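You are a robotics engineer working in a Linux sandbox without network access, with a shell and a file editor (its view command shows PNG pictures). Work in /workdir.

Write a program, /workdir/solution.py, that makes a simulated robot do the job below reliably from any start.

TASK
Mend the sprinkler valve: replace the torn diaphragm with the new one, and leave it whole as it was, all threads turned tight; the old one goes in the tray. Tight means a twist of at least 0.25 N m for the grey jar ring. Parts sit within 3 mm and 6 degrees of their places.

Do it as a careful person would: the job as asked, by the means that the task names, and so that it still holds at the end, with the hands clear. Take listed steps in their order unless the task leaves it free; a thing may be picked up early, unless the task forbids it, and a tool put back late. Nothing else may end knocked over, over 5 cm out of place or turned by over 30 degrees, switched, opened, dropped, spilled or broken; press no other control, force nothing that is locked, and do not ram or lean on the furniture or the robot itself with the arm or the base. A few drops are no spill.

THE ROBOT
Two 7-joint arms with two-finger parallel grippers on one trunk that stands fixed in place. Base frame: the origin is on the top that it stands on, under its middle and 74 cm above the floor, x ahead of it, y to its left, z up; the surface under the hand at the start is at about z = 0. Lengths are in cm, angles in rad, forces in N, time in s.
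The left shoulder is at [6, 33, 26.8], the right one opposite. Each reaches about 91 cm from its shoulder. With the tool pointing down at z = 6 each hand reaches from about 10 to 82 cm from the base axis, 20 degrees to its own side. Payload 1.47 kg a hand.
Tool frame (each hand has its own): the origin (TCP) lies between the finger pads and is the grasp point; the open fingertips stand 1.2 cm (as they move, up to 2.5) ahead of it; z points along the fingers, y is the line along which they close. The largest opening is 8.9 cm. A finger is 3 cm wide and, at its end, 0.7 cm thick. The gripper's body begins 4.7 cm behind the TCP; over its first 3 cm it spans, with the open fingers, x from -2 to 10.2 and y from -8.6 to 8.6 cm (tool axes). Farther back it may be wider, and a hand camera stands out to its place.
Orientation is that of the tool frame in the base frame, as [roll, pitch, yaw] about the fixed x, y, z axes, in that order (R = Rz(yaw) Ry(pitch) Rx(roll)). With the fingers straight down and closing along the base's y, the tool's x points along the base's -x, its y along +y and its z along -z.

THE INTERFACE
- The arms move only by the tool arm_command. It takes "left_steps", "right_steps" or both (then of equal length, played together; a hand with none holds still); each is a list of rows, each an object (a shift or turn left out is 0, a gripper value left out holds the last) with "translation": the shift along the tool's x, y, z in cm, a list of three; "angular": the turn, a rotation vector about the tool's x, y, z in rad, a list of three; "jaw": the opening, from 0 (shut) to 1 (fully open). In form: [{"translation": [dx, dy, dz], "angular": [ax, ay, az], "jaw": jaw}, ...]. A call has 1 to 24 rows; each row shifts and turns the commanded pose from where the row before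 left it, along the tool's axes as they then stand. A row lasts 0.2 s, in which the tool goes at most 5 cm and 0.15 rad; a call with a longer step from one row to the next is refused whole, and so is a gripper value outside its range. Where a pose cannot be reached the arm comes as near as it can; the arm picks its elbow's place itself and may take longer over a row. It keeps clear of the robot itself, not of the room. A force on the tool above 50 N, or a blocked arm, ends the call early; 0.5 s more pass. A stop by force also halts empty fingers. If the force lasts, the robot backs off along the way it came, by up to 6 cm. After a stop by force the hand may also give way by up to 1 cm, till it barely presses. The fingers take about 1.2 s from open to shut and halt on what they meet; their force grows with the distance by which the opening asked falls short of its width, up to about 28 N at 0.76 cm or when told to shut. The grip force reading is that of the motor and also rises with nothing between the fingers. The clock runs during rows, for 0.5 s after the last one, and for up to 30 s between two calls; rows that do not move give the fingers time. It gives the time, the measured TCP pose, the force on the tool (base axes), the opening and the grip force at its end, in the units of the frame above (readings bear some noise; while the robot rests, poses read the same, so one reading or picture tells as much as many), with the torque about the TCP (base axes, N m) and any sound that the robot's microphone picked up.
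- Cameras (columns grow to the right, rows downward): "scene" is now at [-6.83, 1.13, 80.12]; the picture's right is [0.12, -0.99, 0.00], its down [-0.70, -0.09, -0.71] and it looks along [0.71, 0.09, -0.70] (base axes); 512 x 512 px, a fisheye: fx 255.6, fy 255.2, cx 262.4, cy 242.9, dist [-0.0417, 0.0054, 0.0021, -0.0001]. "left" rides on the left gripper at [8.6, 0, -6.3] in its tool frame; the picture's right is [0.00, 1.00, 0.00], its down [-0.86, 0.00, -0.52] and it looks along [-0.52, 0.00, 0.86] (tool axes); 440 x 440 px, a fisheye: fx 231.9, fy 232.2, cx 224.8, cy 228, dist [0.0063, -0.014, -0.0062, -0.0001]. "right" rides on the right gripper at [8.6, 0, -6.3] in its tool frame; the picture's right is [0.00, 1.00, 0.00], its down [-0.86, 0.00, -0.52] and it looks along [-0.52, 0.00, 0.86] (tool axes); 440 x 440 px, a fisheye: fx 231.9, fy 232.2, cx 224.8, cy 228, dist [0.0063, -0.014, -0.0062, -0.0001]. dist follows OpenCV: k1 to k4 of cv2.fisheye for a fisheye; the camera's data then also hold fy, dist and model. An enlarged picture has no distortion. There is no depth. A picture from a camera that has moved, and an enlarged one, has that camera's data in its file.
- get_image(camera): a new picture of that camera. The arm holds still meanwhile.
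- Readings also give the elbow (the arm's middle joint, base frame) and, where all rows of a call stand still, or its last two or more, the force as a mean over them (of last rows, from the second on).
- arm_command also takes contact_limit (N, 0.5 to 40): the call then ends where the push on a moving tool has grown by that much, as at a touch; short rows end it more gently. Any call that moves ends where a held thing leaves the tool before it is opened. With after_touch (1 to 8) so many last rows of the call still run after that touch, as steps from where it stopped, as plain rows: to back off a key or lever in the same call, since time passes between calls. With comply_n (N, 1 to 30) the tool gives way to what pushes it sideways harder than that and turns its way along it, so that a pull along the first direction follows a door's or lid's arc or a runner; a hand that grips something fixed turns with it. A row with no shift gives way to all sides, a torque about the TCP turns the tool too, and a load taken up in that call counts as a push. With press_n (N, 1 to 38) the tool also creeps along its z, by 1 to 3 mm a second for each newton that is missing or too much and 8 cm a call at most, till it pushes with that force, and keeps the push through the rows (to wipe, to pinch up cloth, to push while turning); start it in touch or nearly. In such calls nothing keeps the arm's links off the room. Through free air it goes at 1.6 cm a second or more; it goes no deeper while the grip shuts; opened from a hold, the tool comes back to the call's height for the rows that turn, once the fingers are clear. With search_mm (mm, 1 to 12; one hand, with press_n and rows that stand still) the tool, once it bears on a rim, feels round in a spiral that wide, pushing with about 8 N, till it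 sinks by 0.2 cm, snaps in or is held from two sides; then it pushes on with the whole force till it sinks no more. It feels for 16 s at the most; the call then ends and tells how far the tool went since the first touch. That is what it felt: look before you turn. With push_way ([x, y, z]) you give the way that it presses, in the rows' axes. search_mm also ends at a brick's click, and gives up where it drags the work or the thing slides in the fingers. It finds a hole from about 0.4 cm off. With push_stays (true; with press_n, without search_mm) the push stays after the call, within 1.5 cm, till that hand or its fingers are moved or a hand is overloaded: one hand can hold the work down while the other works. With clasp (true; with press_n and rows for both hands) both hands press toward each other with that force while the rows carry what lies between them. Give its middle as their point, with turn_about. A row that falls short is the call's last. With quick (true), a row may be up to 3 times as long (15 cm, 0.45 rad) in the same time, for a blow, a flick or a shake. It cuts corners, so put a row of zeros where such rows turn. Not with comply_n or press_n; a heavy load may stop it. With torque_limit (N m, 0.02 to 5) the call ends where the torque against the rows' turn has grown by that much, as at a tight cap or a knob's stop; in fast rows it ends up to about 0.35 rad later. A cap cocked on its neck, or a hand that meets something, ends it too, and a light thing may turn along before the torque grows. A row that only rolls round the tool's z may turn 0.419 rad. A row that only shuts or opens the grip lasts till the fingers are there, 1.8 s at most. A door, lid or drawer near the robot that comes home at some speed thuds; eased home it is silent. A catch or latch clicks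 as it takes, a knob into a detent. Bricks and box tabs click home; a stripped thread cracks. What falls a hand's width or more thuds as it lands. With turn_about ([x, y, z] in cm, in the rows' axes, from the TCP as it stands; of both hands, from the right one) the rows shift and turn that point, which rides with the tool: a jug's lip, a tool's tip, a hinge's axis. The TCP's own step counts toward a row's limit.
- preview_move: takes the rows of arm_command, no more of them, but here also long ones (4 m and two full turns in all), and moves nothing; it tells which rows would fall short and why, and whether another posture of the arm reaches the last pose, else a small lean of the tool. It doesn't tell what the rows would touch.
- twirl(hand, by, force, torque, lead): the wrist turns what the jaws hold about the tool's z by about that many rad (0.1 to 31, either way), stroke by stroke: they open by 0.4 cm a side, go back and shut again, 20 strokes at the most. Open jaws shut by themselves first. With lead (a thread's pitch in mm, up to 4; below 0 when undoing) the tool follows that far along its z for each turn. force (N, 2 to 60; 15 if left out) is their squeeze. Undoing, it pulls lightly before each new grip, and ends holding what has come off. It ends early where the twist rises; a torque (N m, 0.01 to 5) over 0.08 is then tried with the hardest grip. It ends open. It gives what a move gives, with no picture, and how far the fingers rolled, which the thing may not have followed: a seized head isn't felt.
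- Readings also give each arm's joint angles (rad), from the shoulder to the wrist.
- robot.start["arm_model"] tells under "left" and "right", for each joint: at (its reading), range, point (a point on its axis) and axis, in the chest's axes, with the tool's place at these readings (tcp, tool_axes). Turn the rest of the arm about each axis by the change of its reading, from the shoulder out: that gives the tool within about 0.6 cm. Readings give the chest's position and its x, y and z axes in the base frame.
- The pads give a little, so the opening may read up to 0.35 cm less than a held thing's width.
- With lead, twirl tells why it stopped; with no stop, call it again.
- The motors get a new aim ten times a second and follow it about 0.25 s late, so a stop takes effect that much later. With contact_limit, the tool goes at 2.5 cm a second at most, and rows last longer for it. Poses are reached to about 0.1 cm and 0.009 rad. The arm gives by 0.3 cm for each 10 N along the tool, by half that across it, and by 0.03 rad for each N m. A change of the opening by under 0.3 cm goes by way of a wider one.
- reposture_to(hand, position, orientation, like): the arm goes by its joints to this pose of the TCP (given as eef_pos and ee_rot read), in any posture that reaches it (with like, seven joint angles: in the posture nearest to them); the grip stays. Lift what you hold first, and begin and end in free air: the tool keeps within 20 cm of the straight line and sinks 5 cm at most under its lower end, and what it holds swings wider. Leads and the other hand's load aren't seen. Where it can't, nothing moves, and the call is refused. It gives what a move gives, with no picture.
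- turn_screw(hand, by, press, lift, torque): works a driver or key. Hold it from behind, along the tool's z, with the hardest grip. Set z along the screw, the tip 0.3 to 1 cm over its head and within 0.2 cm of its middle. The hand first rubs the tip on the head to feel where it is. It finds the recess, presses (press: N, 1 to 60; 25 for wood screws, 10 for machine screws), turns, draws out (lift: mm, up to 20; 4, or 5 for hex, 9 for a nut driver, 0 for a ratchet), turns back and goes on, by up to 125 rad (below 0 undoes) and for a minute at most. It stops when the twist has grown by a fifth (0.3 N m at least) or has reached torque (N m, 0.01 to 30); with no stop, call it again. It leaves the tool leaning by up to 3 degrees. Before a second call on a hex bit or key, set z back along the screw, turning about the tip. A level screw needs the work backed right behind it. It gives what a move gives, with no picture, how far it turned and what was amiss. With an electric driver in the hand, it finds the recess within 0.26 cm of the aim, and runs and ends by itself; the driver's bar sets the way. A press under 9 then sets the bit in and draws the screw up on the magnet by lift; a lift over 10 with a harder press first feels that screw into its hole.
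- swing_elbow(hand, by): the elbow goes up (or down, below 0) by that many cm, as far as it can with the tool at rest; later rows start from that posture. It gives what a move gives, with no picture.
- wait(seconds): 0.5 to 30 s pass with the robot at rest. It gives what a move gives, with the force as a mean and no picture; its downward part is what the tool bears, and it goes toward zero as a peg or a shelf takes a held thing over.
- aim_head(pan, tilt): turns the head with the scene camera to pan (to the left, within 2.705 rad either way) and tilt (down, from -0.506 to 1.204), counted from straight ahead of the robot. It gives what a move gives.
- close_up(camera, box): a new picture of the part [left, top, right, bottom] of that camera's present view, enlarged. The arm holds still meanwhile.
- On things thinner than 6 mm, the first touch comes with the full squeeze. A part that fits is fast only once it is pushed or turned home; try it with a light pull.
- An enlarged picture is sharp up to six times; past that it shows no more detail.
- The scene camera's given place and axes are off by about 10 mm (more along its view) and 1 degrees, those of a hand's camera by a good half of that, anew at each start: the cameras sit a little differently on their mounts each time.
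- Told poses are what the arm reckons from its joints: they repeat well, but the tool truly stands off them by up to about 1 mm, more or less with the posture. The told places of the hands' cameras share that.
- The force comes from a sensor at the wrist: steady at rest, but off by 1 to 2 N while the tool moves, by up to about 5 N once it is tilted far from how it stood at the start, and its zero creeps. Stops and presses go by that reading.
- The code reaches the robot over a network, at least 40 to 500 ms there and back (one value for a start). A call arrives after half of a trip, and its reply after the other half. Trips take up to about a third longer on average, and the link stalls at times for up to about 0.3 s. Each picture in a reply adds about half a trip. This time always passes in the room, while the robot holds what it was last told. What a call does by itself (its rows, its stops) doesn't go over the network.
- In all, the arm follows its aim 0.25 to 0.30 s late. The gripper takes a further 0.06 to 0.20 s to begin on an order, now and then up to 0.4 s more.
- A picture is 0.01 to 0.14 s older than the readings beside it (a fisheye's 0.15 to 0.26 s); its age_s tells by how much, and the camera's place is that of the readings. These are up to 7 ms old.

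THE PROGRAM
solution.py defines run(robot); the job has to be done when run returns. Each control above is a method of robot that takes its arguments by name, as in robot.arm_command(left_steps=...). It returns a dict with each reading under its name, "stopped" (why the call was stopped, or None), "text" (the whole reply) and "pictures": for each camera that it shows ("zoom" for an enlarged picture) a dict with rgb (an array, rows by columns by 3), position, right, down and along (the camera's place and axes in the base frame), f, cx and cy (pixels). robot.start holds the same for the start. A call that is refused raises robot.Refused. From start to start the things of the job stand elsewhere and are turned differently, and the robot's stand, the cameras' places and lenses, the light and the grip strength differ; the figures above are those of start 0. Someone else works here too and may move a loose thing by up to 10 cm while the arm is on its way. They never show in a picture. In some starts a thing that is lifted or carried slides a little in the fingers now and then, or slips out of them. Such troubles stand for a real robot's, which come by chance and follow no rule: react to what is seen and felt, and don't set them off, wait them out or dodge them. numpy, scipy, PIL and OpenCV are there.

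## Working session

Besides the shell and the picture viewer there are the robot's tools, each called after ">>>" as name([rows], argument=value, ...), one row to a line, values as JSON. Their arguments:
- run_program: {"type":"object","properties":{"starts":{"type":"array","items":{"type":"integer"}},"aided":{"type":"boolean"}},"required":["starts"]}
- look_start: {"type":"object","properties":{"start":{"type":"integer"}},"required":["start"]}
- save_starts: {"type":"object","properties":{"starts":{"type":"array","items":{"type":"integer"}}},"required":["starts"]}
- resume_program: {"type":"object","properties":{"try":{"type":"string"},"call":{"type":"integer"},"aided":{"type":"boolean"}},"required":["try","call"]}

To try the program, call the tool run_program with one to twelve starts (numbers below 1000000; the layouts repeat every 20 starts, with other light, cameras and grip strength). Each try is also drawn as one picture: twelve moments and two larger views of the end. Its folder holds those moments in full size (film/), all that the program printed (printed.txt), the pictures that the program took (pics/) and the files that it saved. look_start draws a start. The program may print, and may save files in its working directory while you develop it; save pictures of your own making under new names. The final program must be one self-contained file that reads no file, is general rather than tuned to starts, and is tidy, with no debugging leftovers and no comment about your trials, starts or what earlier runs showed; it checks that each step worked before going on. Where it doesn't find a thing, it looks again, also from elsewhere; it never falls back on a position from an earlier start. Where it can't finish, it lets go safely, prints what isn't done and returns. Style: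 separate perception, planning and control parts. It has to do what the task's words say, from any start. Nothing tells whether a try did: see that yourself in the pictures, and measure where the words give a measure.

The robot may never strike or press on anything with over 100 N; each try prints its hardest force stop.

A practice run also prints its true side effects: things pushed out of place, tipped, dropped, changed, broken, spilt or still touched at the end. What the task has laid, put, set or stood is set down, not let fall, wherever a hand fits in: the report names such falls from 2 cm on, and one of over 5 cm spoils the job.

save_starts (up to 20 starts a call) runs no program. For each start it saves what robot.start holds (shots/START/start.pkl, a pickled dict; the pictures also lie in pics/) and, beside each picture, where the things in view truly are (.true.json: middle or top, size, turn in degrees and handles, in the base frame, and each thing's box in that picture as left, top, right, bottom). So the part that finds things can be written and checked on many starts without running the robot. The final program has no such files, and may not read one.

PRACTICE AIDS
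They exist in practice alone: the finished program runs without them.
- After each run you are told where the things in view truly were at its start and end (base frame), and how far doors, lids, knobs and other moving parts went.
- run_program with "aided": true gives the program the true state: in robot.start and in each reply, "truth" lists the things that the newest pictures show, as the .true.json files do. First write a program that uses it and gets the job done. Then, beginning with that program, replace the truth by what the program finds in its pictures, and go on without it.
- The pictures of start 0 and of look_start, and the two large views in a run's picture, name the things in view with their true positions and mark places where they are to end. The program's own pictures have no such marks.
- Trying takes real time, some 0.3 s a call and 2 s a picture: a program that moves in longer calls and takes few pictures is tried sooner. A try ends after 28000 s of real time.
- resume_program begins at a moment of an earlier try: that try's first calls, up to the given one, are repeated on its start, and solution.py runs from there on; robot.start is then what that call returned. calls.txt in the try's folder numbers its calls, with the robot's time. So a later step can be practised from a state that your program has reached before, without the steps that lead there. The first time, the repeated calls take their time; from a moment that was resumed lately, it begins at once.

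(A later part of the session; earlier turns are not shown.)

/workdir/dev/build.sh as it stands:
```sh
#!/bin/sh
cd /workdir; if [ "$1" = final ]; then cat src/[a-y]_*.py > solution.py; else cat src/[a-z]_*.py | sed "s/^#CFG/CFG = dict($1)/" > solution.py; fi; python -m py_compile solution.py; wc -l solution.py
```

View /workdir/pics/a.png

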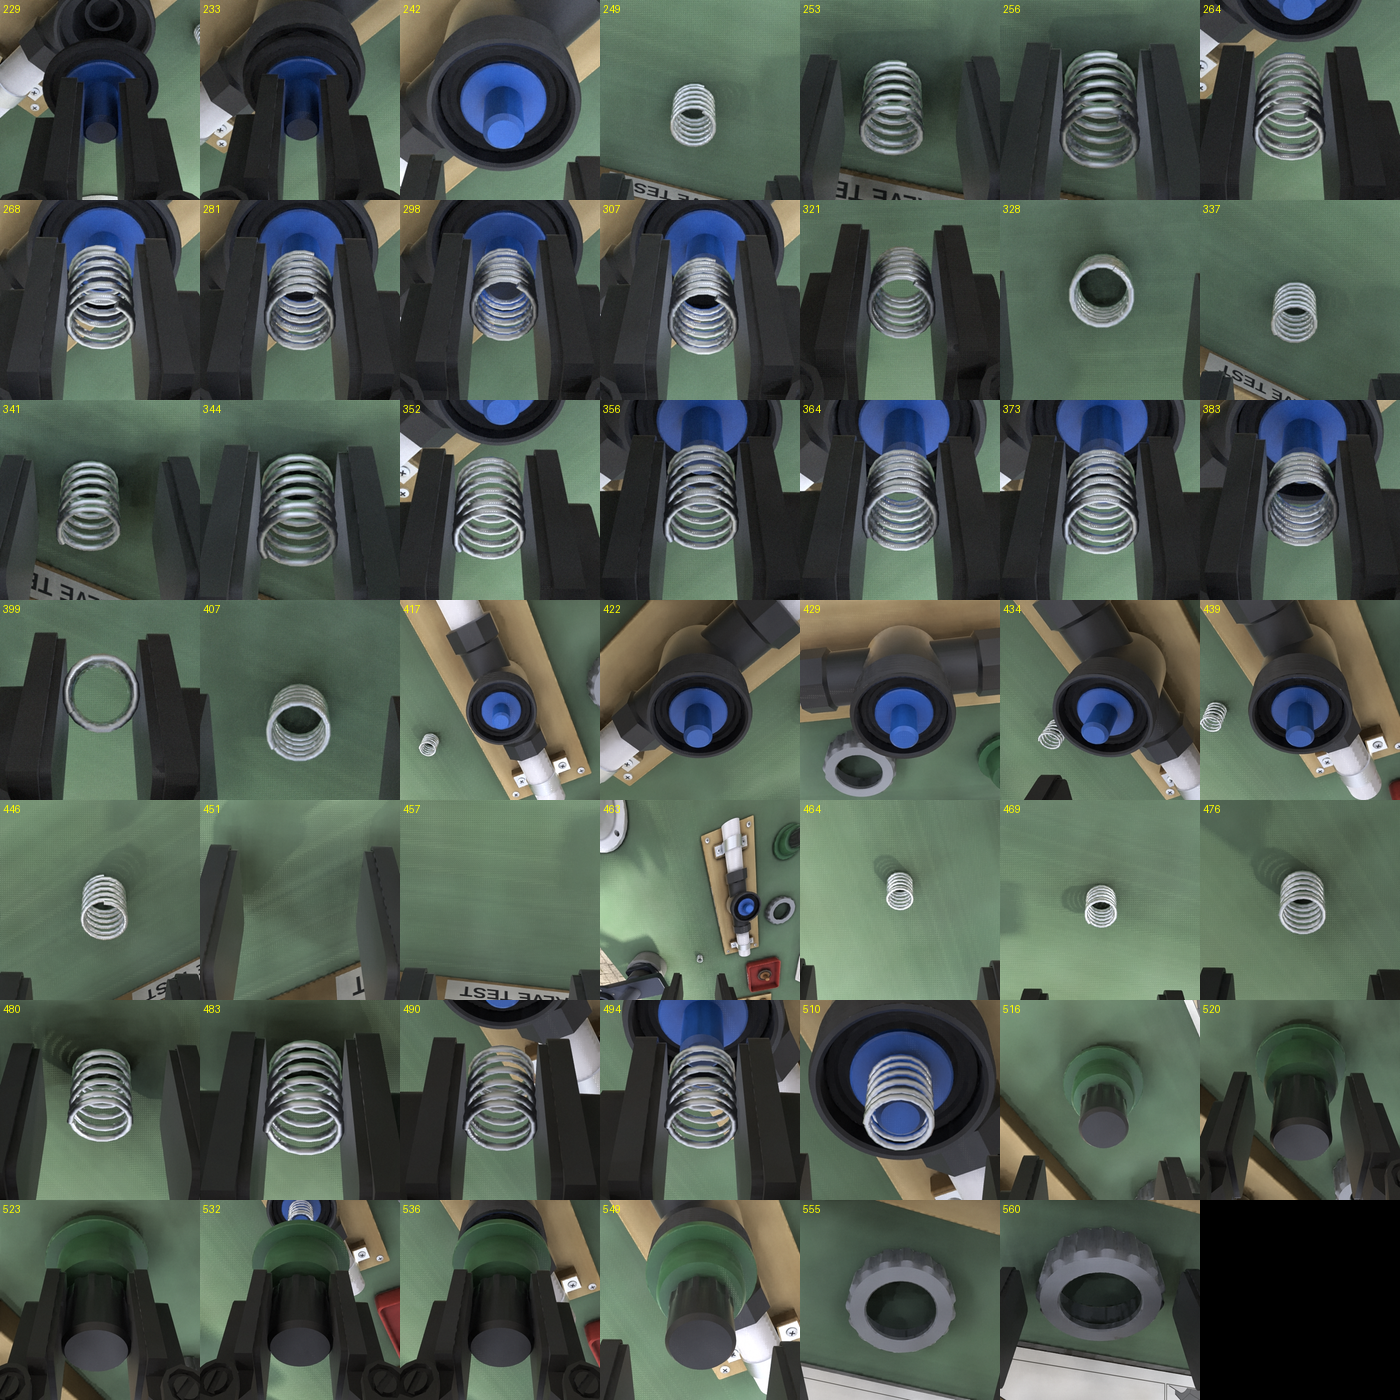

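```bash
cd /workdir && cp solution.py dev/final_v5.py && sh dev/build.sh "" && cat src/z_debug.py | head -150; cat dev/lg.sh
```

```text
1949 solution.py


# ---- debugging (development only)
import pickle, traceback
#CFG
np.set_printoptions(suppress=True, precision=2, linewidth=200)
LOG = open('log.txt', 'w'); DATA = []; LAST = {'drops': 0, 'elbow': 99}
def log(*a): print(*a, file=LOG, flush=True)
def tr(name):
    for t in LAST.get('truth') or []:
        if name.split()[-1] in t['name'] and (name.split()[0] in t['name']): return f"TRUE {t['centre']} foot {t['foot_top_z'][0]} tilt {t['tilt']}"
    return ''
class Spy:
    def __init__(s, r):
        s.r = r; s.start = r.start; s.Refused = r.Refused; s.n = 0
        LAST['rng'] = np.random.default_rng(int(abs(r.start['left_eef_pos'][0] * 1000 + r.start['pictures']['left']['rgb'].sum())) + CFG.get('seed', 0))
    def inject(s, k):
        job, rng = LAST.get('job'), LAST['rng']
        if job is None or job.arm.part is None or LAST['drops'] >= CFG.get('drops', 0) or 'press_n' in k: return None
        arm = job.arm; key = arm.side + '_steps'; rows = k.get(key); part = arm.part
        if not rows or 'jaw' in rows[0] or arm.grasp.kind or part.name not in CFG.get('parts', [part.name]): return None
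        if apart(arm.aim, arm.valve) < 2 and arm.aim[2, 3] < part.seat + part.grip + 1.2: return None
        if apart(arm.aim, arm.valve) < 2 and rng.random() > CFG.get('valve', 1): return None
        if rng.random() > CFG['p'] * min(len(rows), 8) / 5: return None
        cut = int(rng.integers(1, len(rows) + 1)); LAST['drops'] += 1
        wide = {'jaw': min(1, (arm.grasp.width + 1.5) / MAX_GAP)}; shut = {'jaw': part.squeeze / MAX_GAP}
        r = s.r.arm_command(**{**k, key: rows[:cut]}); s.n += 1
        p = np.array(r[arm.side + '_eef_pos']); far = np.hypot(*(p[:2] - arm.valve[:2, 3])) > 7
        tilt = rng.uniform(*CFG.get('tilts', (0.5, 0.95))) if far and p[2] > 7 and rng.random() < CFG.get('tilt', 0) else 0
        at = frame(p, Rotation.from_euler('xyz', r[arm.side + '_ee_rot']).as_matrix()); obst = job.table.obstacles()
        while tilt > 0.05 and obst.room(transform(at @ frame(axes=turn(y=tilt)), Fingers(arm.gap + 1.5).underside())).min() < 3: tilt -= 0.1
        tilt = max(tilt, 0) * (tilt > 0.05)
        log(f'NOTE inject drop of {part.name} at', p, 'tilt', round(tilt, 2))
        if tilt:
            s.r.arm_command(**{key: [{'angular': [0, tilt / 8, 0]}] * 8}); s.n += 2
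        s.r.arm_command(**{key: [wide, {}, {}, {}]}); s.n += 1
        if tilt: s.r.arm_command(**{key: [{'angular': [0, -tilt / 8, 0]}] * 8})
        r = s.r.arm_command(**{key: [shut]})
        return {**r, 'stopped': 'injected'}
    def __getattr__(s, name):
        f = getattr(s.r, name)
        def g(**k):
            r = s.inject(k) if name == 'arm_command' else None
            s.n += 1; r = r or f(**k)
            if 'truth' in r: LAST['truth'] = r['truth']
            if name == 'preview_move' and 'fall short' in r['text']: log(f'  #{s.n} preview', r['text'][:130].replace('\n', ' '))
            if name in ('arm_command', 'twirl'):
                side = k.get('hand') or ('left' if 'left_steps' in k else 'right')
                known = ('stopped in', 'time_s', 'left_', 'right_', 'chest', 'head', 'left joints', 'right joints', 'stops so far')
                extra = [l[:200] for l in r['text'].split('\n') if not l.startswith(known)]
                opts = {a: b for a, b in k.items() if 'steps' not in a}
                if r[side + '_elbow'][2] < min(45, LAST['elbow'] - 2): LAST['elbow'] = r[side + '_elbow'][2]; log(f'  #{s.n} NOTE low elbow', r[side + '_elbow'], r[side + '_eef_pos'], r[side + '_ee_rot'])
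                if r['stopped'] or extra or 'press_n' in k:
                    log(f'  #{s.n} t{r["time_s"]} {side}', opts, r[side + '_eef_pos'], 'F', r[side + '_force'], 'gap', r[side + '_finger_gap'], (r['stopped'] or '').split('):')[-1][:(40 if 'as much as was asked' in (r['stopped'] or '') else 160)], *extra)
            return r
        return g
_look = Arm.look
def look(self, point, radius):
    v = _look(self, point, radius); LAST['view'] = v
    return v
Arm.look = look
_locate = locate
def locate(view, shape, guesses, *a, **k):
    s = _locate(view, shape, guesses, *a, **k); LAST['found'] = s; LAST['guess'] = guesses[0]
    return s
def keep(part, v, pose, guess, **k):
    j = LAST['job']
    DATA.append(dict(n=j.link.robot.n, part=part.name, rgb=v.rgb, f=v.f, c=v.centre, camera=v.camera, tool=v.tool, gap=j.arm.gap, pose=pose, guess=guess, held=j.arm.part is not None, valve=j.arm.valve, inside=[q.name for q in j.table.inside], truth=LAST.get('truth'), **k))
def lean_text(pose): return f'lean {np.degrees(lean_of(pose)):.0f}' + (f' yaw {np.degrees(np.arctan2(pose[1, 2], pose[0, 2])):.0f}' if lean_of(pose) > 0.1 else '')
_sight = Job.sight
def sight(self, part, guess, reach, upright=None):
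    p = _sight(self, part, guess, reach, upright); s = LAST['found']
    keep(part, LAST['view'], s.pose, guess)
    log(f'  #{self.link.robot.n} sight {part.name}', 'OK' if p is not None else 'NO', round(s.support, 2), s.pose[:3, 3], 'd', (s.pose - guess)[:3, 3], lean_text(s.pose), tr(part.name))
    return p
Job.sight = sight
_tumbled = locate_tumbled
def locate_tumbled(view, part, point, *a):
    out = list(_tumbled(view, part, point, *a)); best = max(out or [Sighting(frame(point), 0)], key=lambda s: s.support)
    keep(part, view, best.pose, frame(point), examined=True)
    log(f"  #{LAST['job'].link.robot.n} examine", point, np.array([s.support for s in out]), middle_of(part.shape, best.pose), lean_text(best.pose), tr(part.name))
    return out
_tri = triangulate
def triangulate(first, second, shape, pose, screens):
    s = _tri(first, second, shape, pose, screens)
    if s.support > 0.5: log('     fused', round(s.support, 2), middle_of(shape, s.pose), lean_text(s.pose))
    return s
_hiding = Table.hiding_places
def hiding_places(self, view, spot):
    out = _hiding(self, view, spot); j = LAST['job']
    DATA.append(dict(n=j.link.robot.n, part='wide', rgb=view.rgb, f=view.f, c=view.centre, camera=view.camera, tool=view.tool, gap=j.arm.gap, spot=spot, places=out, truth=LAST.get('truth'), table=pickle.dumps({**self.__dict__, 'inside': [p.name for p in self.inside], 'loose': {p.name: v for p, v in self.loose.items()}, 'lost': {}})))
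    log(f'  #{j.link.robot.n} wide', spot[:2, 3], len(out))
    return out
Table.hiding_places = hiding_places
_track = track_held
def track_held(view, shape, expected, screens):
    s = _track(view, shape, expected, screens); j = LAST['job']; part = j.arm.part
    keep(part, view, s.pose, expected)
    log(f'  #{j.link.robot.n} held {part.name}', 'askew' if s is LAST['found'] else 'slid', round(s.support, 2), s.pose[:3, 3], 'd', view.tool[:3, :3].T @ (s.pose - expected)[:3, 3], lean_text(s.pose), tr(part.name))
    return s
def spy(cls, name, after=None, before=None):
    f = getattr(cls, name)
    def g(self, *a, **k):
        if cls is Job: LAST['job'] = self
        log(f'#{self.link.robot.n} t{self.link.readings["time_s"]} {name}', *[x.name if isinstance(x, Part) else x[:3, 3] for x in a if isinstance(x, (Part, np.ndarray))], *[f'width {x.width:.2f} kind {x.kind}' for x in a if isinstance(x, Grasp)])
        if before: before(self, *a)
        try: r = f(self, *a, **k)
        except Trouble as e: log('  !!', name, type(e).__name__, e); raise
        if after: log('   ', *after(self))
        return r
    setattr(cls, name, g)
def mover(j, part=None):
    rng = LAST['rng']
    if rng.random() < CFG.get('mover', 0):
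        a = rng.uniform(0, 7); d = rng.uniform(1, 10) * np.array([np.cos(a), np.sin(a)]); log('NOTE belief moved', d)
        if part is None: j.table.tray = shifted(j.table.tray, *d)
        elif part in j.table.loose: j.table.loose[part] = shifted(j.table.loose[part], *d)
for n_ in ('set_down', 'insert', 'search', 'take_from_valve', 'unscrew_ring', 'tighten_ring', 'check_tray'): spy(Job, n_)
spy(Job, 'pick_up', before=mover); spy(Job, 'discard', before=mover)
spy(Job, 'take', lambda j: ('kind', j.arm.part and j.arm.grasp.kind, 'gap', j.arm.gap, 'tilt', np.degrees(np.arcsin(j.arm.pose[2, 0])).round(), 'twist', round(j.arm.twist, 2), 'elbow', j.arm.reading('elbow')))
spy(Arm, 'release', lambda a: ('tilt', np.degrees(np.arcsin(a.pose[2, 0])).round(), 'twist', round(a.twist, 2), 'elbow', a.reading('elbow')))
spy(Job, 'calibrate', lambda j: (j.arm.side, j.arm.valve[:3, 3], (inverse(NOMINAL_MOUNT) @ j.arm.mount)[:3, 3], 'offset', np.mean(j.arm.offsets, 0)))
spy(Job, 'find_tray', lambda j: (j.table.tray[:2, 3],))
spy(Job, 'survey', lambda j: ('yaw', np.degrees(np.arctan2(j.table.board[1, 0], j.table.board[0, 0])).round(1), 'tray', None if j.table.tray is None else j.table.tray[:2, 3], 'new', [p[:2, 3] for p in j.table.loose.values()], cv2.imwrite('map.png', np.dstack([j.table.obstacles().heights * 9 + 60 * (j.table.obstacles().heights > 0), j.table.bare * 90, 0 * j.table.bare]).clip(0, 255).astype(np.uint8)[::-1, ::-1])),
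    before=lambda j: setattr(j, 'arm', j.arms[int(CFG.get('right', 0))]))
spy(Arm, 'line_up', lambda a: ('err', (a.pose @ a.grip - a.valve)[:2, 3], 'z', (a.pose @ a.grip)[2, 3].round(2)))
_run = run
def run(robot):
    try: _run(Spy(robot))
    except Exception: log(traceback.format_exc()); raise
    finally: pickle.dump(DATA, open('data.pkl', 'wb'))
#!/bin/sh
# lg.sh RUN from to : log without previews and failed examines
grep -v preview /workdir/runs/$1/log.txt | sed 's/np.float64//g; s/  */ /g; s/the force on the tool changed by as muc/TOUCH/; s/{.contact_limit.: /{/' | awk '/examine/{ if (last=="ex") {n++; keep=$0; next} else {last="ex"; print; next} } { if (n>0) {print "   ...", n-1, "more"; print keep}; n=0; last=""; print }' | sed -n "${2:-1},${3:-999}p" | cut -c1-${4:-175}
```

>>> run_program(starts=[120,114,117,118], aided=true)

```text
start 120: the program ran to its end; ended at 679 s after 369 calls; force stops 0; side effects: none; picture: runs/035_start120/film.png
truly, at the start (base frame, cm): new diaphragm middle [17.5, 2.5, 1.6], turned 87.0 degrees; green valve bonnet middle [27.5, 11.0, 11.1], turned -90.0 degrees; grey jar ring middle [27.5, 11.0, 8.7], turned -90.0 degrees; scrap tray top [33.0, -12.5, 0.4], turned -90.0 degrees; valve leaflet middle [53.7, 2.7, 13.3], turned -91.0 degrees; tray middle [33.0, -12.5, 1.2], turned -90.0 degrees; orange grommet middle [33.0, -25.0, 1.9], turned -90.0 degrees; saddle washer middle [27.5, -25.0, 1.7], turned -90.0 degrees; washer board middle [27.5, -25.0, 0.8], turned -90.0 degrees; saddle washer middle [22.0, -25.0, 1.7], turned -90.0 degrees; saddle bolt middle [33.5, -32.5, 1.5], turned -90.0 degrees
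truly, at the end (base frame, cm): new diaphragm middle [27.6, 11.0, 8.7], turned 111.0 degrees; green valve bonnet middle [27.5, 11.0, 11.1], turned -90.0 degrees; grey jar ring middle [27.5, 11.0, 8.7], turned -83.0 degrees; torn diaphragm middle [33.4, -12.7, 2.0], turned -45.0 degrees; scrap tray top [33.0, -12.5, 0.4], turned -90.0 degrees; saddle leaflet middle [55.9, -54.0, 13.3], turned -90.0 degrees; drilled pipe middle [37.6, -54.0, 2.5], turned -90.0 degrees; pipe rest middle [37.5, -54.0, 1.1], turned -90.0 degrees; saddle bolt middle [33.5, -38.0, 1.5], turned -90.0 degrees; saddle bolt middle [33.5, -32.5, 1.5], turned -90.0 degrees
The valve is mended and the torn diaphragm is in the tray.

start 114: the program ran to its end; ended at 569 s after 359 calls; force stops 0; side effects: none; picture: runs/035_start114/film.png
truly, at the start (base frame, cm): new diaphragm middle [20.6, 5.8, 1.6], turned 32.0 degrees; green valve bonnet middle [27.5, 11.0, 11.1], turned -90.0 degrees; grey jar ring middle [27.5, 11.0, 8.7], turned -90.0 degrees; scrap tray top [33.0, -12.5, 0.4], turned -90.0 degrees; valve leaflet middle [48.8, 18.0, 13.3], turned -95.0 degrees; tray middle [33.0, -12.5, 1.2], turned -90.0 degrees; orange grommet middle [33.0, -25.0, 1.9], turned -90.0 degrees; saddle washer middle [27.5, -25.0, 1.7], turned -90.0 degrees; washer board middle [27.5, -25.0, 0.8], turned -90.0 degrees; saddle washer middle [22.0, -25.0, 1.7], turned -90.0 degrees; saddle bolt middle [33.5, -32.5, 1.5], turned -90.0 degrees; saddle bolt middle [33.5, -38.0, 1.5], turned -90.0 degrees; lower saddle half middle [22.5, -34.5, 1.0], turned -90.0 degrees
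truly, at the end (base frame, cm): new diaphragm middle [27.6, 11.0, 8.7], turned -10.0 degrees; green valve bonnet middle [27.5, 11.0, 11.1], turned 155.0 degrees; grey jar ring middle [27.5, 11.0, 8.7], turned -80.0 degrees; torn diaphragm middle [32.9, -12.6, 2.0], turned -47.0 degrees; scrap tray top [33.0, -12.5, 0.4], turned -90.0 degrees; saddle leaflet middle [55.9, -54.0, 13.3], turned -90.0 degrees; drilled pipe middle [37.6, -54.0, 2.5], turned -90.0 degrees; pipe rest middle [37.5, -54.0, 1.1], turned -90.0 degrees; saddle bolt middle [33.5, -38.0, 1.5], turned -90.0 degrees; saddle bolt middle [33.5, -32.5, 1.5], turned -90.0 degrees; saddle outlet middle [22.5, -73.0, 2.2], turned -90.0 degrees; lower saddle half middle [22.5, -34.5, 1.0], turned -90.0 degrees
The valve is mended and the torn diaphragm is in the tray.

start 117: the program ran to its end; ended at 605 s after 378 calls; force stops 0; side effects: none; picture: runs/035_start117/film.png
truly, at the start (base frame, cm): new diaphragm middle [21.4, -8.7, 1.6], turned -7.0 degrees; green valve bonnet middle [32.5, 6.0, 11.1], turned -90.0 degrees; grey jar ring middle [32.5, 6.0, 8.7], turned -90.0 degrees; scrap tray top [38.0, -17.5, 0.4], turned -90.0 degrees; valve leaflet middle [52.3, 11.6, 13.3], turned -90.0 degrees; tray middle [38.0, -17.5, 1.2], turned -90.0 degrees; orange grommet middle [38.0, -30.0, 1.9], turned -90.0 degrees; saddle washer middle [32.5, -30.0, 1.7], turned -90.0 degrees; saddle washer middle [27.0, -30.0, 1.7], turned -90.0 degrees; washer board middle [32.5, -30.0, 0.8], turned -90.0 degrees
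truly, at the end (base frame, cm): new diaphragm middle [32.5, 6.0, 8.7], turned 17.0 degrees; green valve bonnet middle [32.5, 6.0, 11.1], turned -77.0 degrees; grey jar ring middle [32.5, 6.0, 8.7], turned -37.0 degrees; torn diaphragm middle [38.0, -17.4, 2.0], turned -44.0 degrees; scrap tray top [38.0, -17.5, 0.4], turned -90.0 degrees; saddle leaflet middle [60.9, -59.0, 13.3], turned -90.0 degrees; drilled pipe middle [42.6, -59.0, 2.5], turned -90.0 degrees; pipe rest middle [42.5, -59.0, 1.1], turned -90.0 degrees; saddle bolt middle [38.5, -43.0, 1.5], turned -90.0 degrees; saddle bolt middle [38.5, -37.5, 1.5], turned -90.0 degrees
The valve is mended and the torn diaphragm is in the tray.

start 118: the program ran to its end; ended at 1285 s after 789 calls; force stops 0; side effects: none; picture: runs/035_start118/film.png
truly, at the start (base frame, cm): new diaphragm middle [11.2, -2.3, 1.6], turned -122.0 degrees; green valve bonnet middle [27.5, 11.0, 11.1], turned -90.0 degrees; grey jar ring middle [27.5, 11.0, 8.7], turned -90.0 degrees; scrap tray top [25.0, -15.1, 0.4], turned 91.0 degrees; valve leaflet middle [47.2, 16.8, 13.3], turned -86.0 degrees; orange grommet middle [33.0, -25.0, 1.9], turned -90.0 degrees; tray middle [25.0, -15.1, 1.2], turned 91.0 degrees; saddle washer middle [27.5, -25.0, 1.7], turned -90.0 degrees; washer board middle [27.5, -25.0, 0.8], turned -90.0 degrees; saddle washer middle [22.0, -25.0, 1.7], turned -90.0 degrees; saddle bolt middle [33.5, -32.5, 1.5], turned -90.0 degrees; saddle bolt middle [33.5, -38.0, 1.5], turned -90.0 degrees
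truly, at the end (base frame, cm): new diaphragm middle [6.9, 2.2, 1.6], turned -124.0 degrees; valve spring middle [35.1, 7.6, 1.1], turned 159.0 degrees; green valve bonnet middle [38.1, -13.5, 2.9], turned -100.0 degrees; grey jar ring middle [15.5, 7.0, 1.0], turned 171.0 degrees; torn diaphragm middle [25.1, -15.0, 2.0], turned -41.0 degrees; scrap tray top [25.0, -15.1, 0.4], turned 91.0 degrees; valve leaflet middle [47.2, 16.8, 13.3], turned -86.0 degrees
put in the new diaphragm: the new diaphragm was not found
find the new diaphragm: the new diaphragm was not found
find the new diaphragm: the new diaphragm was not found
find the new diaphragm: the new diaphragm was not found
find the new diaphragm: the new diaphragm was not found
find the new diaphragm: the right arm fell short
find the new diaphragm: the new diaphragm was not found
the right arm fell short
Not done: find the new diaphragm; put in the new diaphragm; put in the spring; put in the bonnet; put in the jar ring; tighten the ring; check the tray
```

```bash
cd /workdir; sh dev/lg.sh 035_start118 30 110 170
```

```text
 #129 sight spring OK 0.76 [27.4 11.05 8.5 ] d [0.04 0.07 0. ] lean 0 TRUE [27.5, 11.1, 9.6] foot 8.5 tilt 0
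 kind 0 gap 1.69 tilt -0.0 twist 0.02 elbow [2.59, 37.61, 55.97]
#130 t233.6 set_down [35. 7.5 0. ]
 #136 held spring slid 0.64 [34.98 7.58 6.53] d [ 0. 0.01 -0.01] lean 0 TRUE [35.1, 7.6, 7.6] foot 6.5 tilt 0
 #139 t250.5 left {2.5} [35.12, 7.45, 3.01] F [-0.1, -0.2, 0.1] gap 1.69 TOUCH
#139 t250.5 release
 tilt -0.0 twist -2.1 elbow [11.7, 25.52, 55.0]
 #143 sight spring OK 0.71 [35.01 7.5 0. ] d [-0.05 0. 0. ] lean 0 TRUE [35.1, 7.6, 1.1] foot 0.0 tilt 0
#143 t254.8 take_from_valve torn diaphragm
#148 t265.2 take torn diaphragm [27.37 10.98 7.1 ] width 1.20 kind 0
 #151 sight torn diaphragm OK 0.62 [27.29 10.99 7.1 ] d [-0.08 0.01 0. ] lean 0 TRUE [27.4, 11.0, 8.7] foot 7.1 tilt 0
 kind 0 gap 1.2 tilt 0.0 twist 0.02 elbow [2.3, 37.6, 56.0]
#152 t271.5 discard
#152 t271.5 find_tray
 [ 25. -15.]
#157 t278.2 set_down [ 25. -15. 0.4]
 #162 held torn diaphragm askew 0.64 [ 25.15 -14.9 7.13] d [ 0.06 -0.01 -0.11] lean 1 TRUE [25.3, -14.8, 8.6] foot 7.0 tilt 0
 #165 t293.4 left {2.5} [25.12, -15.05, 4.89] F [0.2, 0.1, 0.1] gap 1.2 TOUCH
#165 t293.4 release
 tilt 1.0 twist 1.29 elbow [12.5, 17.69, 51.51]
 #169 sight torn diaphragm OK 0.83 [ 24.96 -15.04 0.4 ] d [-0.04 0.01 0. ] lean 0 TRUE [25.1, -15.0, 2.0] foot 0.4 tilt 0
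#169 t297.7 check_tray
#169 t297.7 find_tray
 [ 25. -15.]
 #175 sight torn diaphragm OK 0.89 [ 25. -15.03 0.4 ] d [ 0.04 0.01 -0. ] lean 0 TRUE [25.1, -15.0, 2.0] foot 0.4 tilt 0
#175 t304.9 pick_up new diaphragm
 #181 sight new diaphragm NO 0.35 [ 8.92 -1.14 -0. ] d [-2.17 1.36 -0. ] lean 0 TRUE [6.9, 2.2, 1.6] foot 0.0 tilt 0
#181 t313.2 search new diaphragm
 #187 wide [11.09 -2.5 ] 3
 #188 examine [7.36 3.19 0. ] [0.8 0.51 0.59 0.82 0.81 0.5 0.66 0.53] [6.67 2.2 1.48] lean 0 TRUE [6.9, 2.2, 1.6] foot 0.0 tilt 0
   ... 1 more
 #190 examine [23.68 1.85 1.6 ] [0.29 0.31 0.33 0.26 0.33 0.33 0.3 0.33] [24.85 0.03 3.23] lean 33 yaw -41 TRUE [6.9, 2.2, 1.6] foot 0.0 tilt 0
 #195 wide [14. -5.02] 4
 #196 examine [7.46 3.28 0. ] [0.88 0.52 0.5 0.88 0.85 0.51 0.66 0.41] [6.69 2.12 1.62] lean 0 TRUE [6.9, 2.2, 1.6] foot 0.0 tilt 0
   ... 2 more
 #199 examine [23.68 1.85 1.6 ] [0.31 0.3 0.29 0.31 0.29 0.31 0.38 0.34] [26.72 4.79 3.82] lean 109 yaw 102 TRUE [6.9, 2.2, 1.6] foot 0.0 tilt 0
 #204 wide [14. 10.98] 6
 #205 examine [22.8 5.38 0. ] [0.26 0.31 0.31 0.25 0.28 0.26 0.27 0.32] [24.91 4.1 0.55] lean 139 yaw 53 TRUE [6.9, 2.2, 1.6] foot 0.0 tilt 0
   ... 4 more
 #210 examine [23.68 1.85 1.6 ] [0.3 0.27 0.33 0.34 0.35 0.32 0.38 0.36] [24.74 0.24 2.84] lean 109 yaw -151 TRUE [6.9, 2.2, 1.6] foot 0.0 tilt 0
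 #221 wide [ 14. -23.02] 2
 #222 examine [ 17.93 -35.71 0. ] [0.36 0.32 0.33 0.29 0.33 0.29 0.3 0.34] [ 18.18 -35.04 -0.8 ] lean 1 TRUE [6.9, 2.2, 1.6] foot 0.0 tilt 0
   ... 0 more
 #223 examine [ 25. -15. 0.4] [0.87 0.58 0.56 0.87 0.59 0.41 0.6 0.77] [ 24.99 -15. 1.98] lean 0 TRUE [6.9, 2.2, 1.6] foot 0.0 tilt 0
 #229 wide [36. -5.02] 3
 #230 examine [21.81 -0.56 0. ] [0.25 0.32 0.18 0.3 0.3 0.26 0.38 0.35] [25.2 0.87 0.81] lean 116 yaw 172 TRUE [6.9, 2.2, 1.6] foot 0.0 tilt 0
   ... 2 more
 #237 examine [35.1 5.78 1.6 ] [0.41 0.37 0.35 0.37 0.41 0.4 0.38 0.36] [33.98 6.11 3.47] lean 2 TRUE [6.9, 2.2, 1.6] foot 0.0 tilt 0
 #242 wide [36. 10.98] 6
 #243 examine [31.88 20.04 0. ] [0.32 0.31 0.29 0.33 0.3 0.31 0.35 0.33] [29.66 21.85 1.71] lean 109 yaw 103 TRUE [6.9, 2.2, 1.6] foot 0.0 tilt 0
   ... 5 more
 #253 examine [23.48 7.85 1.6 ] [0.34 0.39 0.48 0.44 0.38 0.42 0.37 0.47] [27.77 7.53 3.39] lean 127 yaw 59 TRUE [6.9, 2.2, 1.6] foot 0.0 tilt 0
 #258 wide [ 36. -23.02] 1
 #259 examine [ 25. -15. 0.4] [0.85 0.55 0.42 0.87 0.42 0.44 0.52 0.47] [ 24.92 -15.05 1.96] lean 0 TRUE [6.9, 2.2, 1.6] foot 0.0 tilt 0
 #264 wide [36. 26.98] 3
 #265 examine [31.89 19.84 0. ] [0.34 0.4 0.38 0.41 0.37 0.32 0.37 0.4 ] [29.31 21.31 1.95] lean 24 yaw -65 TRUE [6.9, 2.2, 1.6] foot 0.0 tilt 0
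   ... 3 more
 #278 examine [34.72 10.61 1.6 ] [0.31 0.39 0.39 0.36 0.38 0.4 0.3 0.35] [34.77 8.1 3.24] lean 68 yaw -54 TRUE [6.9, 2.2, 1.6] foot 0.0 tilt 0
 !! search Trouble the new diaphragm was not found
 !! pick_up Trouble the new diaphragm was not found
#278 t468.2 search new diaphragm
 #284 wide [11.09 -2.5 ] 3
 #285 examine [7.36 3.24 0. ] [0.81 0.47 0.58 0.81 0.8 0.55 0.67 0.6 ] [6.68 2.19 1.55] lean 0 TRUE [6.9, 2.2, 1.6] foot 0.0 tilt 0
   ... 1 more
 #287 examine [23.68 1.85 1.6 ] [0.25 0.29 0.33 0.29 0.37 0.28 0.29 0.3 ] [24.46 0.86 4.43] lean 35 yaw -42 TRUE [6.9, 2.2, 1.6] foot 0.0 tilt 0
 #292 wide [14. -5.02] 5
 #293 examine [ 3.75 -2.93 0. ] [0.36 0.35 0.4 0.41 0.33 0.32 0.4 0.4 ] [-0.54 -0.28 1.54] lean 16 yaw -146 TRUE [6.9, 2.2, 1.6] foot 0.0 tilt 0
   ... 3 more
 #297 examine [23.68 1.85 1.6 ] [0.27 0.28 0.29 0.3 0.29 0.36 0.41 0.39] [26.87 5.09 3.47] lean 109 yaw 104 TRUE [6.9, 2.2, 1.6] foot 0.0 tilt 0
 #302 wide [14. 10.98] 8
 #303 examine [22.8 10.58 0. ] [0.28 0.3 0.3 0.34 0.35 0.24 0.33 0.36] [26.62 10.98 2.12] lean 154 yaw -179 TRUE [6.9, 2.2, 1.6] foot 0.0 tilt 0
   ... 6 more
 #310 examine [23.68 1.85 1.6 ] [0.29 0.34 0.35 0.33 0.38 0.29 0.34 0.38] [23.83 0.79 5.05] lean 137 yaw -137 TRUE [6.9, 2.2, 1.6] foot 0.0 tilt 0
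 #321 wide [ 14. -23.02] 2
 #322 examine [ 17.9 -35.66 0. ] [0.35 0.3 0.31 0.35 0.31 0.27 0.3 0.37] [ 19.07 -33.23 1.42] lean 148 yaw 113 TRUE [6.9, 2.2, 1.6] foot 0.0 tilt 0
   ... 0 more
 #323 examine [ 25. -15. 0.4] [0.89 0.48 0.57 0.88 0.57 0.41 0.57 0.64] [ 24.99 -14.94 1.93] lean 0 TRUE [6.9, 2.2, 1.6] foot 0.0 tilt 0
 #329 wide [36. -5.02] 3
 #330 examine [21.82 -0.54 0. ] [0.27 0.26 0.29 0.3 0.23 0.24 0.38 0.34] [25.3 0.79 0.99] lean 116 yaw 173 TRUE [6.9, 2.2, 1.6] foot 0.0 tilt 0
   ... 3 more
 #342 examine [34.85 6.97 1.6 ] [0.38 0.39 0.41 0.36 0.36 0.34 0.4 0.35] [35.14 6.12 3.13] lean 126 yaw -23 TRUE [6.9, 2.2, 1.6] foot 0.0 tilt 0
```

```bash
cd /workdir && cat src/c_planning.py
```

```text
# ======================================================================================
# Planning
# ======================================================================================

PLAY = 1.6          # how much wider than a part the fingers open
LAST_FALL = 1.2     # how far a part that is stood up may drop from tilted fingers

# width: the opening that holds the part; kind: whether the part is taken UPRIGHT,
# SLANTED so that tilting the hand stands it up, or ANYHOW to get it out of a corner.
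Grasp = namedtuple('Grasp', 'tool width kind cost', defaults=[0.0])
UPRIGHT, SLANTED, ANYHOW = range(3)


class Obstacles:
    """Distances to what stands on the table, from a grid of heights."""

    def __init__(self, table, heights):
        self.table, self.heights = table, heights
        self.levels = np.unique(heights[heights > 0])
        self.distances = np.stack([cv2.distanceTransform((heights < level).astype(np.uint8), cv2.DIST_L2, 5)
                                   for level in self.levels], -1) * table.CELL - table.CELL / 2

    def room(self, points):
        """The distance from each point to the nearest obstacle."""
        above = np.maximum(0, points[..., 2:] - self.levels)
        return np.hypot(np.maximum(0, self.distances[self.table.cells(points)]), above).min(-1)

    def hide(self, points, eye):
        """Which points on the mat lie under or behind an obstacle for a camera at `eye`."""
        hidden = np.zeros(points.shape[:-1], bool)
        for z in np.arange(0.1, min(self.levels[-1], eye[2]), 0.5):
            hidden |= self.heights[self.table.cells(points + (eye - points) * z / eye[2])] > z
        return hidden


class Table:
    """What is known of the table: the valve's board, the tray, the loose parts and other things."""
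    CELL = 0.5
    POINTS = lattice(np.arange(-4, 66, CELL), np.arange(-48, 48, CELL), [0.0])[:, :, 0]
    CLUTTER_HEIGHT = 4.5
    CARD_SLOPE, CARD_HEIGHT = 2.1, 28.0

    def __init__(self):
        self.board = self.tray = None
        self.inside = [TORN, SPRING, BONNET, RING]
        self.ring_foot = RING_HOME
        self.loose = {}     # the poses of parts that lie about
        self.lost = {}      # the last known places of parts that have to be looked for
        self.clutter = np.zeros(self.POINTS.shape[:2])
        self.bare = np.zeros(self.POINTS.shape[:2], bool)

    def cells(self, points):
        index = np.round((points[..., :2] - self.POINTS[0, 0, :2]) / self.CELL).astype(int)
        return tuple(np.clip(index[..., k], 0, self.POINTS.shape[k] - 1) for k in (0, 1))

    def distance_from(self, xy):
        return np.linalg.norm(self.POINTS[..., :2] - xy, axis=-1)

    def foot_of(self, part):
        """The height of a part's foot while it is in the valve."""
        return self.ring_foot if part is RING else part.seat

    def stack(self, without=None):
        """The valve's body with the parts that are in it."""
        layers = [(part.shape, self.foot_of(part)) for part in self.inside if part is not without]
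        return Stack([(BODY_SHAPE, 0), *layers])

    def put_inside(self, part):
        self.lost.pop(part, None)
        self.inside.append(part)
        if part is RING:
            self.ring_foot = RING.seat

    def put_loose(self, part, pose):
        self.lost.pop(part, None)
        self.loose[part] = pose

    def place_of(self, part):
        if part not in self.loose:
            raise Trouble(f'the {part.name} is not at hand')
        return self.loose[part]

    def lose(self, part, last_seen):
        self.loose.pop(part, None)
        self.inside = [other for other in self.inside if other is not part]
        self.lost[part] = frame([*last_seen[:2, 3], 0])

    def in_tray(self, point):
        return self.tray is not None and bool(inside_box(point, self.tray, TRAY))

    def on_valve(self, pose):
        return apart(pose, self.board) < 5 and pose[2, 3] > 5

    def allows(self, part, pose):
        """Whether a part can lie at a pose: not in the air, not sunk into anything, and not where another one is."""
        middle, hull = middle_of(part.shape, pose), transform(pose, part.shape.hull)
        lowest = PIPES[2] - 0.6 if inside_box(middle, self.board, PIPES, -0.9) else 0.0
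        if apart(frame(middle), self.board) < 3:
            lowest = part.seat
        highest = self.obstacles().heights[self.cells(hull)].max()
        return (lowest - 0.9 < hull[:, 2].min() < highest + 1.0
                and all(np.linalg.norm(middle_of(other.shape, at) - middle) > 1.5 for other, at in self.loose.items()))

    def floor(self, point):
        """The height of the level surface under a point."""
        return BOARD[2] if inside_box(point, self.board, BOARD) else TRAY_FLOOR * self.in_tray(point)

    def obstacles(self, without=None, clutter=True):
        heights = self.clutter * clutter

        def put(mask, height):
            heights[mask] = np.maximum(heights[mask], height)

        for x, size in MAST:
            put(inside_box(self.POINTS, frame([x, 0, 0]), size), size[2])
        for shoulder in SHOULDERS.values():
            put(self.distance_from(shoulder) < 9, 32)
        put(inside_box(self.POINTS, self.board, BOARD), BOARD[2])
        put(inside_box(self.POINTS, self.board, PIPES), PIPES[2])
        from_valve = self.distance_from(self.board[:2, 3])
        for shape, foot in self.stack(without).layers:
            for radius, z in shape.profile:
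                put(from_valve < radius, foot + z)
        if self.tray is not None:
            outer, inner = (inside_box(self.POINTS, self.tray, TRAY, margin) for margin in (0.4, -0.7))
            put(outer & ~inner, TRAY[2])
        for part, pose in self.loose.items():
            if part is not without:
                hull = transform(pose, part.shape.hull)
                corners = cv2.convexHull(np.stack(self.cells(hull)[::-1], 1).astype(np.int32))
                put(cv2.fillConvexPoly(np.zeros(heights.shape, np.uint8), corners, 1) > 0, round(hull[:, 2].max(), 1))
        return Obstacles(self, heights)

    def unexplained(self, view, points, colours, margin, clutter=True):
        """Which points on the mat show neither the mat nor something known."""
        known = self.obstacles(clutter=clutter).hide(points, view.camera[:3, 3])
        if self.tray is not None:
            known |= inside_box(points, self.tray, TRAY)
        cell = points[1, 0, 0] - points[0, 0, 0]
        return colours['shown'] & ~colours['mat'] & (ndimage.distance_transform_edt(~known) * cell > margin)

    def hiding_places(self, view, spot):
        """Points near a spot at which a lost part may lie: odd patches of a view, then the board and the tray."""
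        points = patch_around(spot, 16, 0.2)
        odd = self.unexplained(view, points, view.colours(points), 0.5) & ~view.screened(points)
        places = [blob[:3, 3] for blob in blobs(points, ndimage.binary_closing(odd, iterations=2), 0.4, 70)]
        known = list(transform(self.board, lattice([-9, -3, 3, 9], [-4, 4], [BOARD[2]]).reshape(-1, 3)))
        if self.tray is not None:
            known.append(transform(self.tray, [0, 0, TRAY_FLOOR]))
        known = [point for point in known if apart(frame(point), spot) < 14]
        return [point for some in (places, known) for point in sorted(some, key=lambda p: apart(frame(p), spot))[:5]]

    def survey(self, view):
        """Notes the bare mat and takes all else that the head camera shows for an obstacle."""
        colours = view.colours(self.POINTS)
        self.bare = colours['mat']
        robot = (self.POINTS[..., 0] < 15) & (np.abs(self.POINTS[..., 1]) < 6.5)
        for shoulder in SHOULDERS.values():
            robot |= self.distance_from(shoulder) < 14
        other = self.unexplained(view, self.POINTS, colours, 1.3, clutter=False) & ~robot
        other = ndimage.binary_opening(other, np.ones((2, 2)))
        self.clutter = other * self.CLUTTER_HEIGHT
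        beyond = self.POINTS[..., 0] > self.board[0, 3] + 2
        labels, count = ndimage.label(ndimage.binary_opening(other & beyond, np.ones((9, 9))))
        for label in range(1, count + 1):
            self.add_card(labels == label)

    def add_card(self, silhouette):
        """Takes a large silhouette that runs out of the far side of the map for a card leaning back."""
        if not silhouette[-6:].any():
            return
        corners = cv2.convexHull(np.argwhere(silhouette)[:, ::-1].astype(np.int32))
        card = cv2.fillConvexPoly(np.zeros(silhouette.shape, np.uint8), corners, 1) > 0
        heights = np.minimum(self.CARD_HEIGHT, np.ceil(1 + self.CARD_SLOPE * self.CELL * np.cumsum(card, 0))) * card
        self.clutter = np.maximum(self.clutter, ndimage.maximum_filter(heights, (1, 5)))

    def on_card(self, pose):
        return self.clutter[self.cells(pose[:3, 3])] > self.CLUTTER_HEIGHT

    def parking_spots(self, part):
        """Bare places for a part, the best first: roomy, near the valve and easy to reach."""
        room = self.obstacles(without=part).room(self.POINTS)
        room = np.minimum(room, ndimage.distance_transform_edt(self.bare) * self.CELL + 1) - part.shape.radius
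        cramped = sum(np.maximum(0, least - self.distance_from(xy))
                      for xy, least in ((SHOULDERS['left'], 28), (SHOULDERS['right'], 28), ([0, 0], 20)))
        cost = 0.25 * self.distance_from(self.board[:2, 3]) - np.minimum(room, 5.0) + 0.6 * cramped
        cost[(room < 1.5) | (self.POINTS[..., 0] < 10)] = np.inf
        while np.isfinite(cost.min()):
            spot = self.POINTS[np.unravel_index(cost.argmin(), cost.shape)]
            cost[self.distance_from(spot[:2]) < 4] = np.inf
            yield frame(spot)


def outward(side, pose):
    """The heading away from an arm's base, at which its wrist is in the middle of its range."""
    x, y = pose[:2, 3] - SHOULDERS[side]
    return np.arctan2(y, x)


def opening_for(width):
    return min(MAX_GAP, width + PLAY)


def tool_over(place, heading, height):
    return frame(place[:3, 3] + [0, 0, height], downward(heading))


def tool_for(place, heading, shape, grip, tilt=None):
    """The tool pose that puts a held shape on a place: at a given tilt, else as upright as the hand can stand it.

    `grip` is the shape's pose in the tool frame.
    """
    axes = downward(heading, tilt or 0.0)
    if tilt is None:
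        slant = np.arctan2(grip[0, 2], -grip[2, 2])
        axes = tipping(axes @ grip[:3, 2], turn(z=heading) @ turn(y=slant - np.clip(slant, *TILTS))[:, 2]) @ axes
    return resting(shape, axes @ grip[:3, :3], place[:3, 3]) @ inverse(grip)


def headings_at(side, place):
    return outward(side, place) + np.linspace(-2.5, 2.5, 21)


def tool_cost(obstacles, side, tool, gap, target):
    """Low where the hand has room, also to shut, and its camera sees the target point; infinite where it can't be."""
    hand = np.vstack([Fingers(gap).underside(), Fingers(max(0.0, gap - PLAY)).underside()])
    room = obstacles.room(transform(tool, hand)).min()
    sight = obstacles.room(np.linspace(target, (tool @ NOMINAL_MOUNT)[:3, 3], 12)[2:]).min()
    twist = abs(wrap(heading_of(tool) - outward(side, tool)))
    cramped = is_tilted(tool) and np.hypot(*(transform(tool, [0, 0, -WRIST])[:2] - SHOULDERS[side])) < 24
    if room < 0.2 or twist > 2.6 or cramped:
        return np.inf
    return 0.1 * twist ** 2 + 0.1 * twist - min(room, 2.0) - 0.5 * min(sight, 1.5)


def ranked(choices, costs):
    return [choices[k] for k in np.argsort(costs, kind='stable') if np.isfinite(costs[k])]


def rank_tools(obstacles, side, tools, gap, target):
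    """The usable tool poses, the best first."""
    return ranked(tools, [tool_cost(obstacles, side, tool, gap, target) for tool in tools])


def plain_grasps(side, part, pose):
    """Grasps in line with a part that stands about upright; the fingers close level."""
    for heading in headings_at(side, pose):
        axes = tipping([0, 0, 1], pose[:3, 2]) @ downward(heading)
        for aside in (0, -0.6, 0.6, -1.1, 1.1) if abs(axes[2, 1]) < 0.12 else ():
            tool = frame(transform(pose, [0, 0, part.grip]), axes) @ frame([aside, 0, 0])
            yield Grasp(tool, part.width, UPRIGHT, 2.5 * abs(aside))


def slanted_grasps(part, pose):
    """Grasps that pinch a toppled part by its belt so that tilting the hand stands it up."""
    shape, lean = part.shape, lean_of(pose)
    yaws = np.arange(0, 2 * np.pi, 0.3) if lean > 3 else [np.arctan2(pose[1, 2], pose[0, 2])]
    z, x, depth = lattice(np.linspace(*part.belt, 6), np.linspace(-1.2, 1.2, 13),
                          np.arange(0.25, 1.2, 0.1)).reshape(-1, 3).T

    def room_below(part_lean, hand_tilt):
        height = resting(shape, turn(y=part_lean), np.zeros(3))[2, 3] + z * np.cos(part_lean)
        return height - depth * np.cos(hand_tilt) - x * np.sin(hand_tilt) - 1.5 * abs(np.sin(hand_tilt))

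    for way, tilt in lattice([1, -1], np.linspace(*TILTS, 9)).reshape(-1, 2):
        slant = way * lean + tilt
        last_tilt = np.clip(slant, *TILTS)
        last_lean = abs(slant - last_tilt)
        fall = np.maximum(0, 0.2 - room_below(last_lean, last_tilt))
        hold = np.minimum(depth, 1.5 - np.abs(x))
        costs = 5 * max(0, last_lean - 0.1) + abs(tilt) + 0.3 * abs(last_tilt) + 0.5 * fall - 3 * np.minimum(hold, 0.6)
        costs[(room_below(lean, tilt) < 0.2) | (fall > LAST_FALL)] = np.inf
        k = costs.argmin()
        for yaw in yaws if np.isfinite(costs[k]) else []:
            axes = downward(yaw + np.pi * (way < 0), tilt)
            pinch = [x[k], 0, Fingers(2 * shape.radius).tip - depth[k]]
            yield Grasp(frame(transform(pose, [0, 0, z[k]]) - axes @ pinch, axes), 2 * shape.radius, SLANTED, costs[k])


def rough_grasps(part, pose):
    """Grasps that pinch a part anywhere; best square to its axis, near its middle and deep between the fingers."""
    hull = transform(pose, part.shape.hull)
    yaw = np.arctan2(pose[1, 2], pose[0, 2])
    for skew, tilt, aside, share in lattice(np.arange(12) * np.pi / 6, np.linspace(*TILTS, 7), [-1.15, 0, 1.15],
                                            [0.2, 0.5, 0.8]).reshape(-1, 4):
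        axes = downward(yaw + skew, tilt)
        ends = frame(transform(pose, [0, 0, share * part.shape.height]) - aside * axes[:, 0], axes)
        depth = min(0.6, (ends[2, 3] - 1.5 * abs(np.sin(tilt)) - hull[:, 2].min() - 0.2) / np.cos(tilt))
        x, y, z = transform(inverse(ends), hull).T
        y = y[(np.abs(x) < 1.7) & (z < depth + 0.2)]
        if depth > 0.2 and len(y) and np.ptp(y) + PLAY < MAX_GAP:
            tool = ends @ frame([0, (y.min() + y.max()) / 2, depth - Fingers(np.ptp(y)).tip])
            cost = 2 * abs(np.sin(2 * skew)) + abs(tilt) + 0.5 * abs(aside) + 2 * abs(share - 0.5) - 3 * depth
            yield Grasp(tool, np.ptp(y), ANYHOW, cost)


def rank_grasps(table, side, part, pose):
    """The usable grasps of a loose part, the best first; rough ones only where no other has room."""
    obstacles, top = table.obstacles(without=part), transform(pose, [0, 0, part.shape.height])

    def usable(grasps):
        return ranked(grasps, [grasp.cost + tool_cost(obstacles, side, grasp.tool, opening_for(grasp.width), top)
                               for grasp in grasps])

    proper = usable(list(slanted_grasps(part, pose) if lean_of(pose) > 0.35 else plain_grasps(side, part, pose)))
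    return proper if proper or table.on_valve(pose) else usable(list(rough_grasps(part, pose)))


def straightened(tool):
    return frame(tool[:3, 3], downward(heading_of(tool))) if is_tilted(tool) else tool


def between(side, start, target, step, swing, twist=None):
    """Poses along a straight move, turning the way that keeps the wrist in its range.

    `twist` is about how far the wrist is turned from its middle at the start, where that is known.
    """
    first = outward(side, start) + (twist or 0.0)
    first += wrap(heading_of(start) - first)
    sweep = outward(side, target) + wrap(heading_of(target) - outward(side, target)) - first
    if abs(wrap(sweep)) < 0.3:
        sweep = wrap(sweep)
    rest = Rotation.from_matrix(start[:3, :3].T @ turn(z=-sweep) @ target[:3, :3]).as_rotvec()
    shift = target[:3, 3] - start[:3, 3]
    count = max(1, int(np.ceil(max(np.linalg.norm(shift) / step, (abs(sweep) + np.linalg.norm(rest)) / swing))))
    return [frame(start[:3, 3] + shift * t, turn(z=sweep * t) @ start[:3, :3] @ turn(*rest * t))
            for t in np.arange(1, count + 1) / count]


def plan_route(obstacles, side, stops, body, height, clearance=6.5):
    """Waypoints up, across by way of some stops and down, at `height` or as much higher as leaves room for `body`."""
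    swept = np.vstack([transform(at_height(pose, 0), body) for a, b in zip(stops, stops[1:])
                       for pose in [a, *between(side, a, b, 1.5, 0.2)]])
    height = max(height, clearance - swept[:, 2].min())
    wanted = min(1.6, obstacles.room(swept + [0, 0, max(height, 40)]).min())
    while obstacles.room(swept + [0, 0, height]).min() < wanted:
        height += 0.5
    return [at_height(stop, height) for stop in stops] + stops[-1:]


def plan_routes(obstacles, side, start, target, body):
    """Routes for `body` (points in the tool frame): a straight one, and near the robot lower and wider ones too."""
    leaving, arriving = [start, straightened(start)], [straightened(target), target]
    low, high = sorted([start[2, 3], target[2, 3]])
    yield plan_route(obstacles, side, leaving + arriving, body, high)
    if min(start[0, 3], target[0, 3]) < 18:
        across = between(side, leaving[1], arriving[0], 5, 0.5)
        detour = [shifted(across[len(across) // 2], x=10)]
        for by_way_of, height in ((detour, high), ([], low), (detour, low)):
            yield plan_route(obstacles, side, leaving + by_way_of + arriving, body, height)
    if start[0, 3] < 18:
        open_table = np.array([30.0, 0.0]) - start[:2, 3]
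        out = shifted(start, *8 * open_table / np.linalg.norm(open_table))
        way_out = plan_route(obstacles, side, [start, out], body, start[2, 3], clearance=1.5)[:2]
        yield way_out + plan_route(obstacles, side, [way_out[1], straightened(way_out[1]), *arriving], body, high)
```

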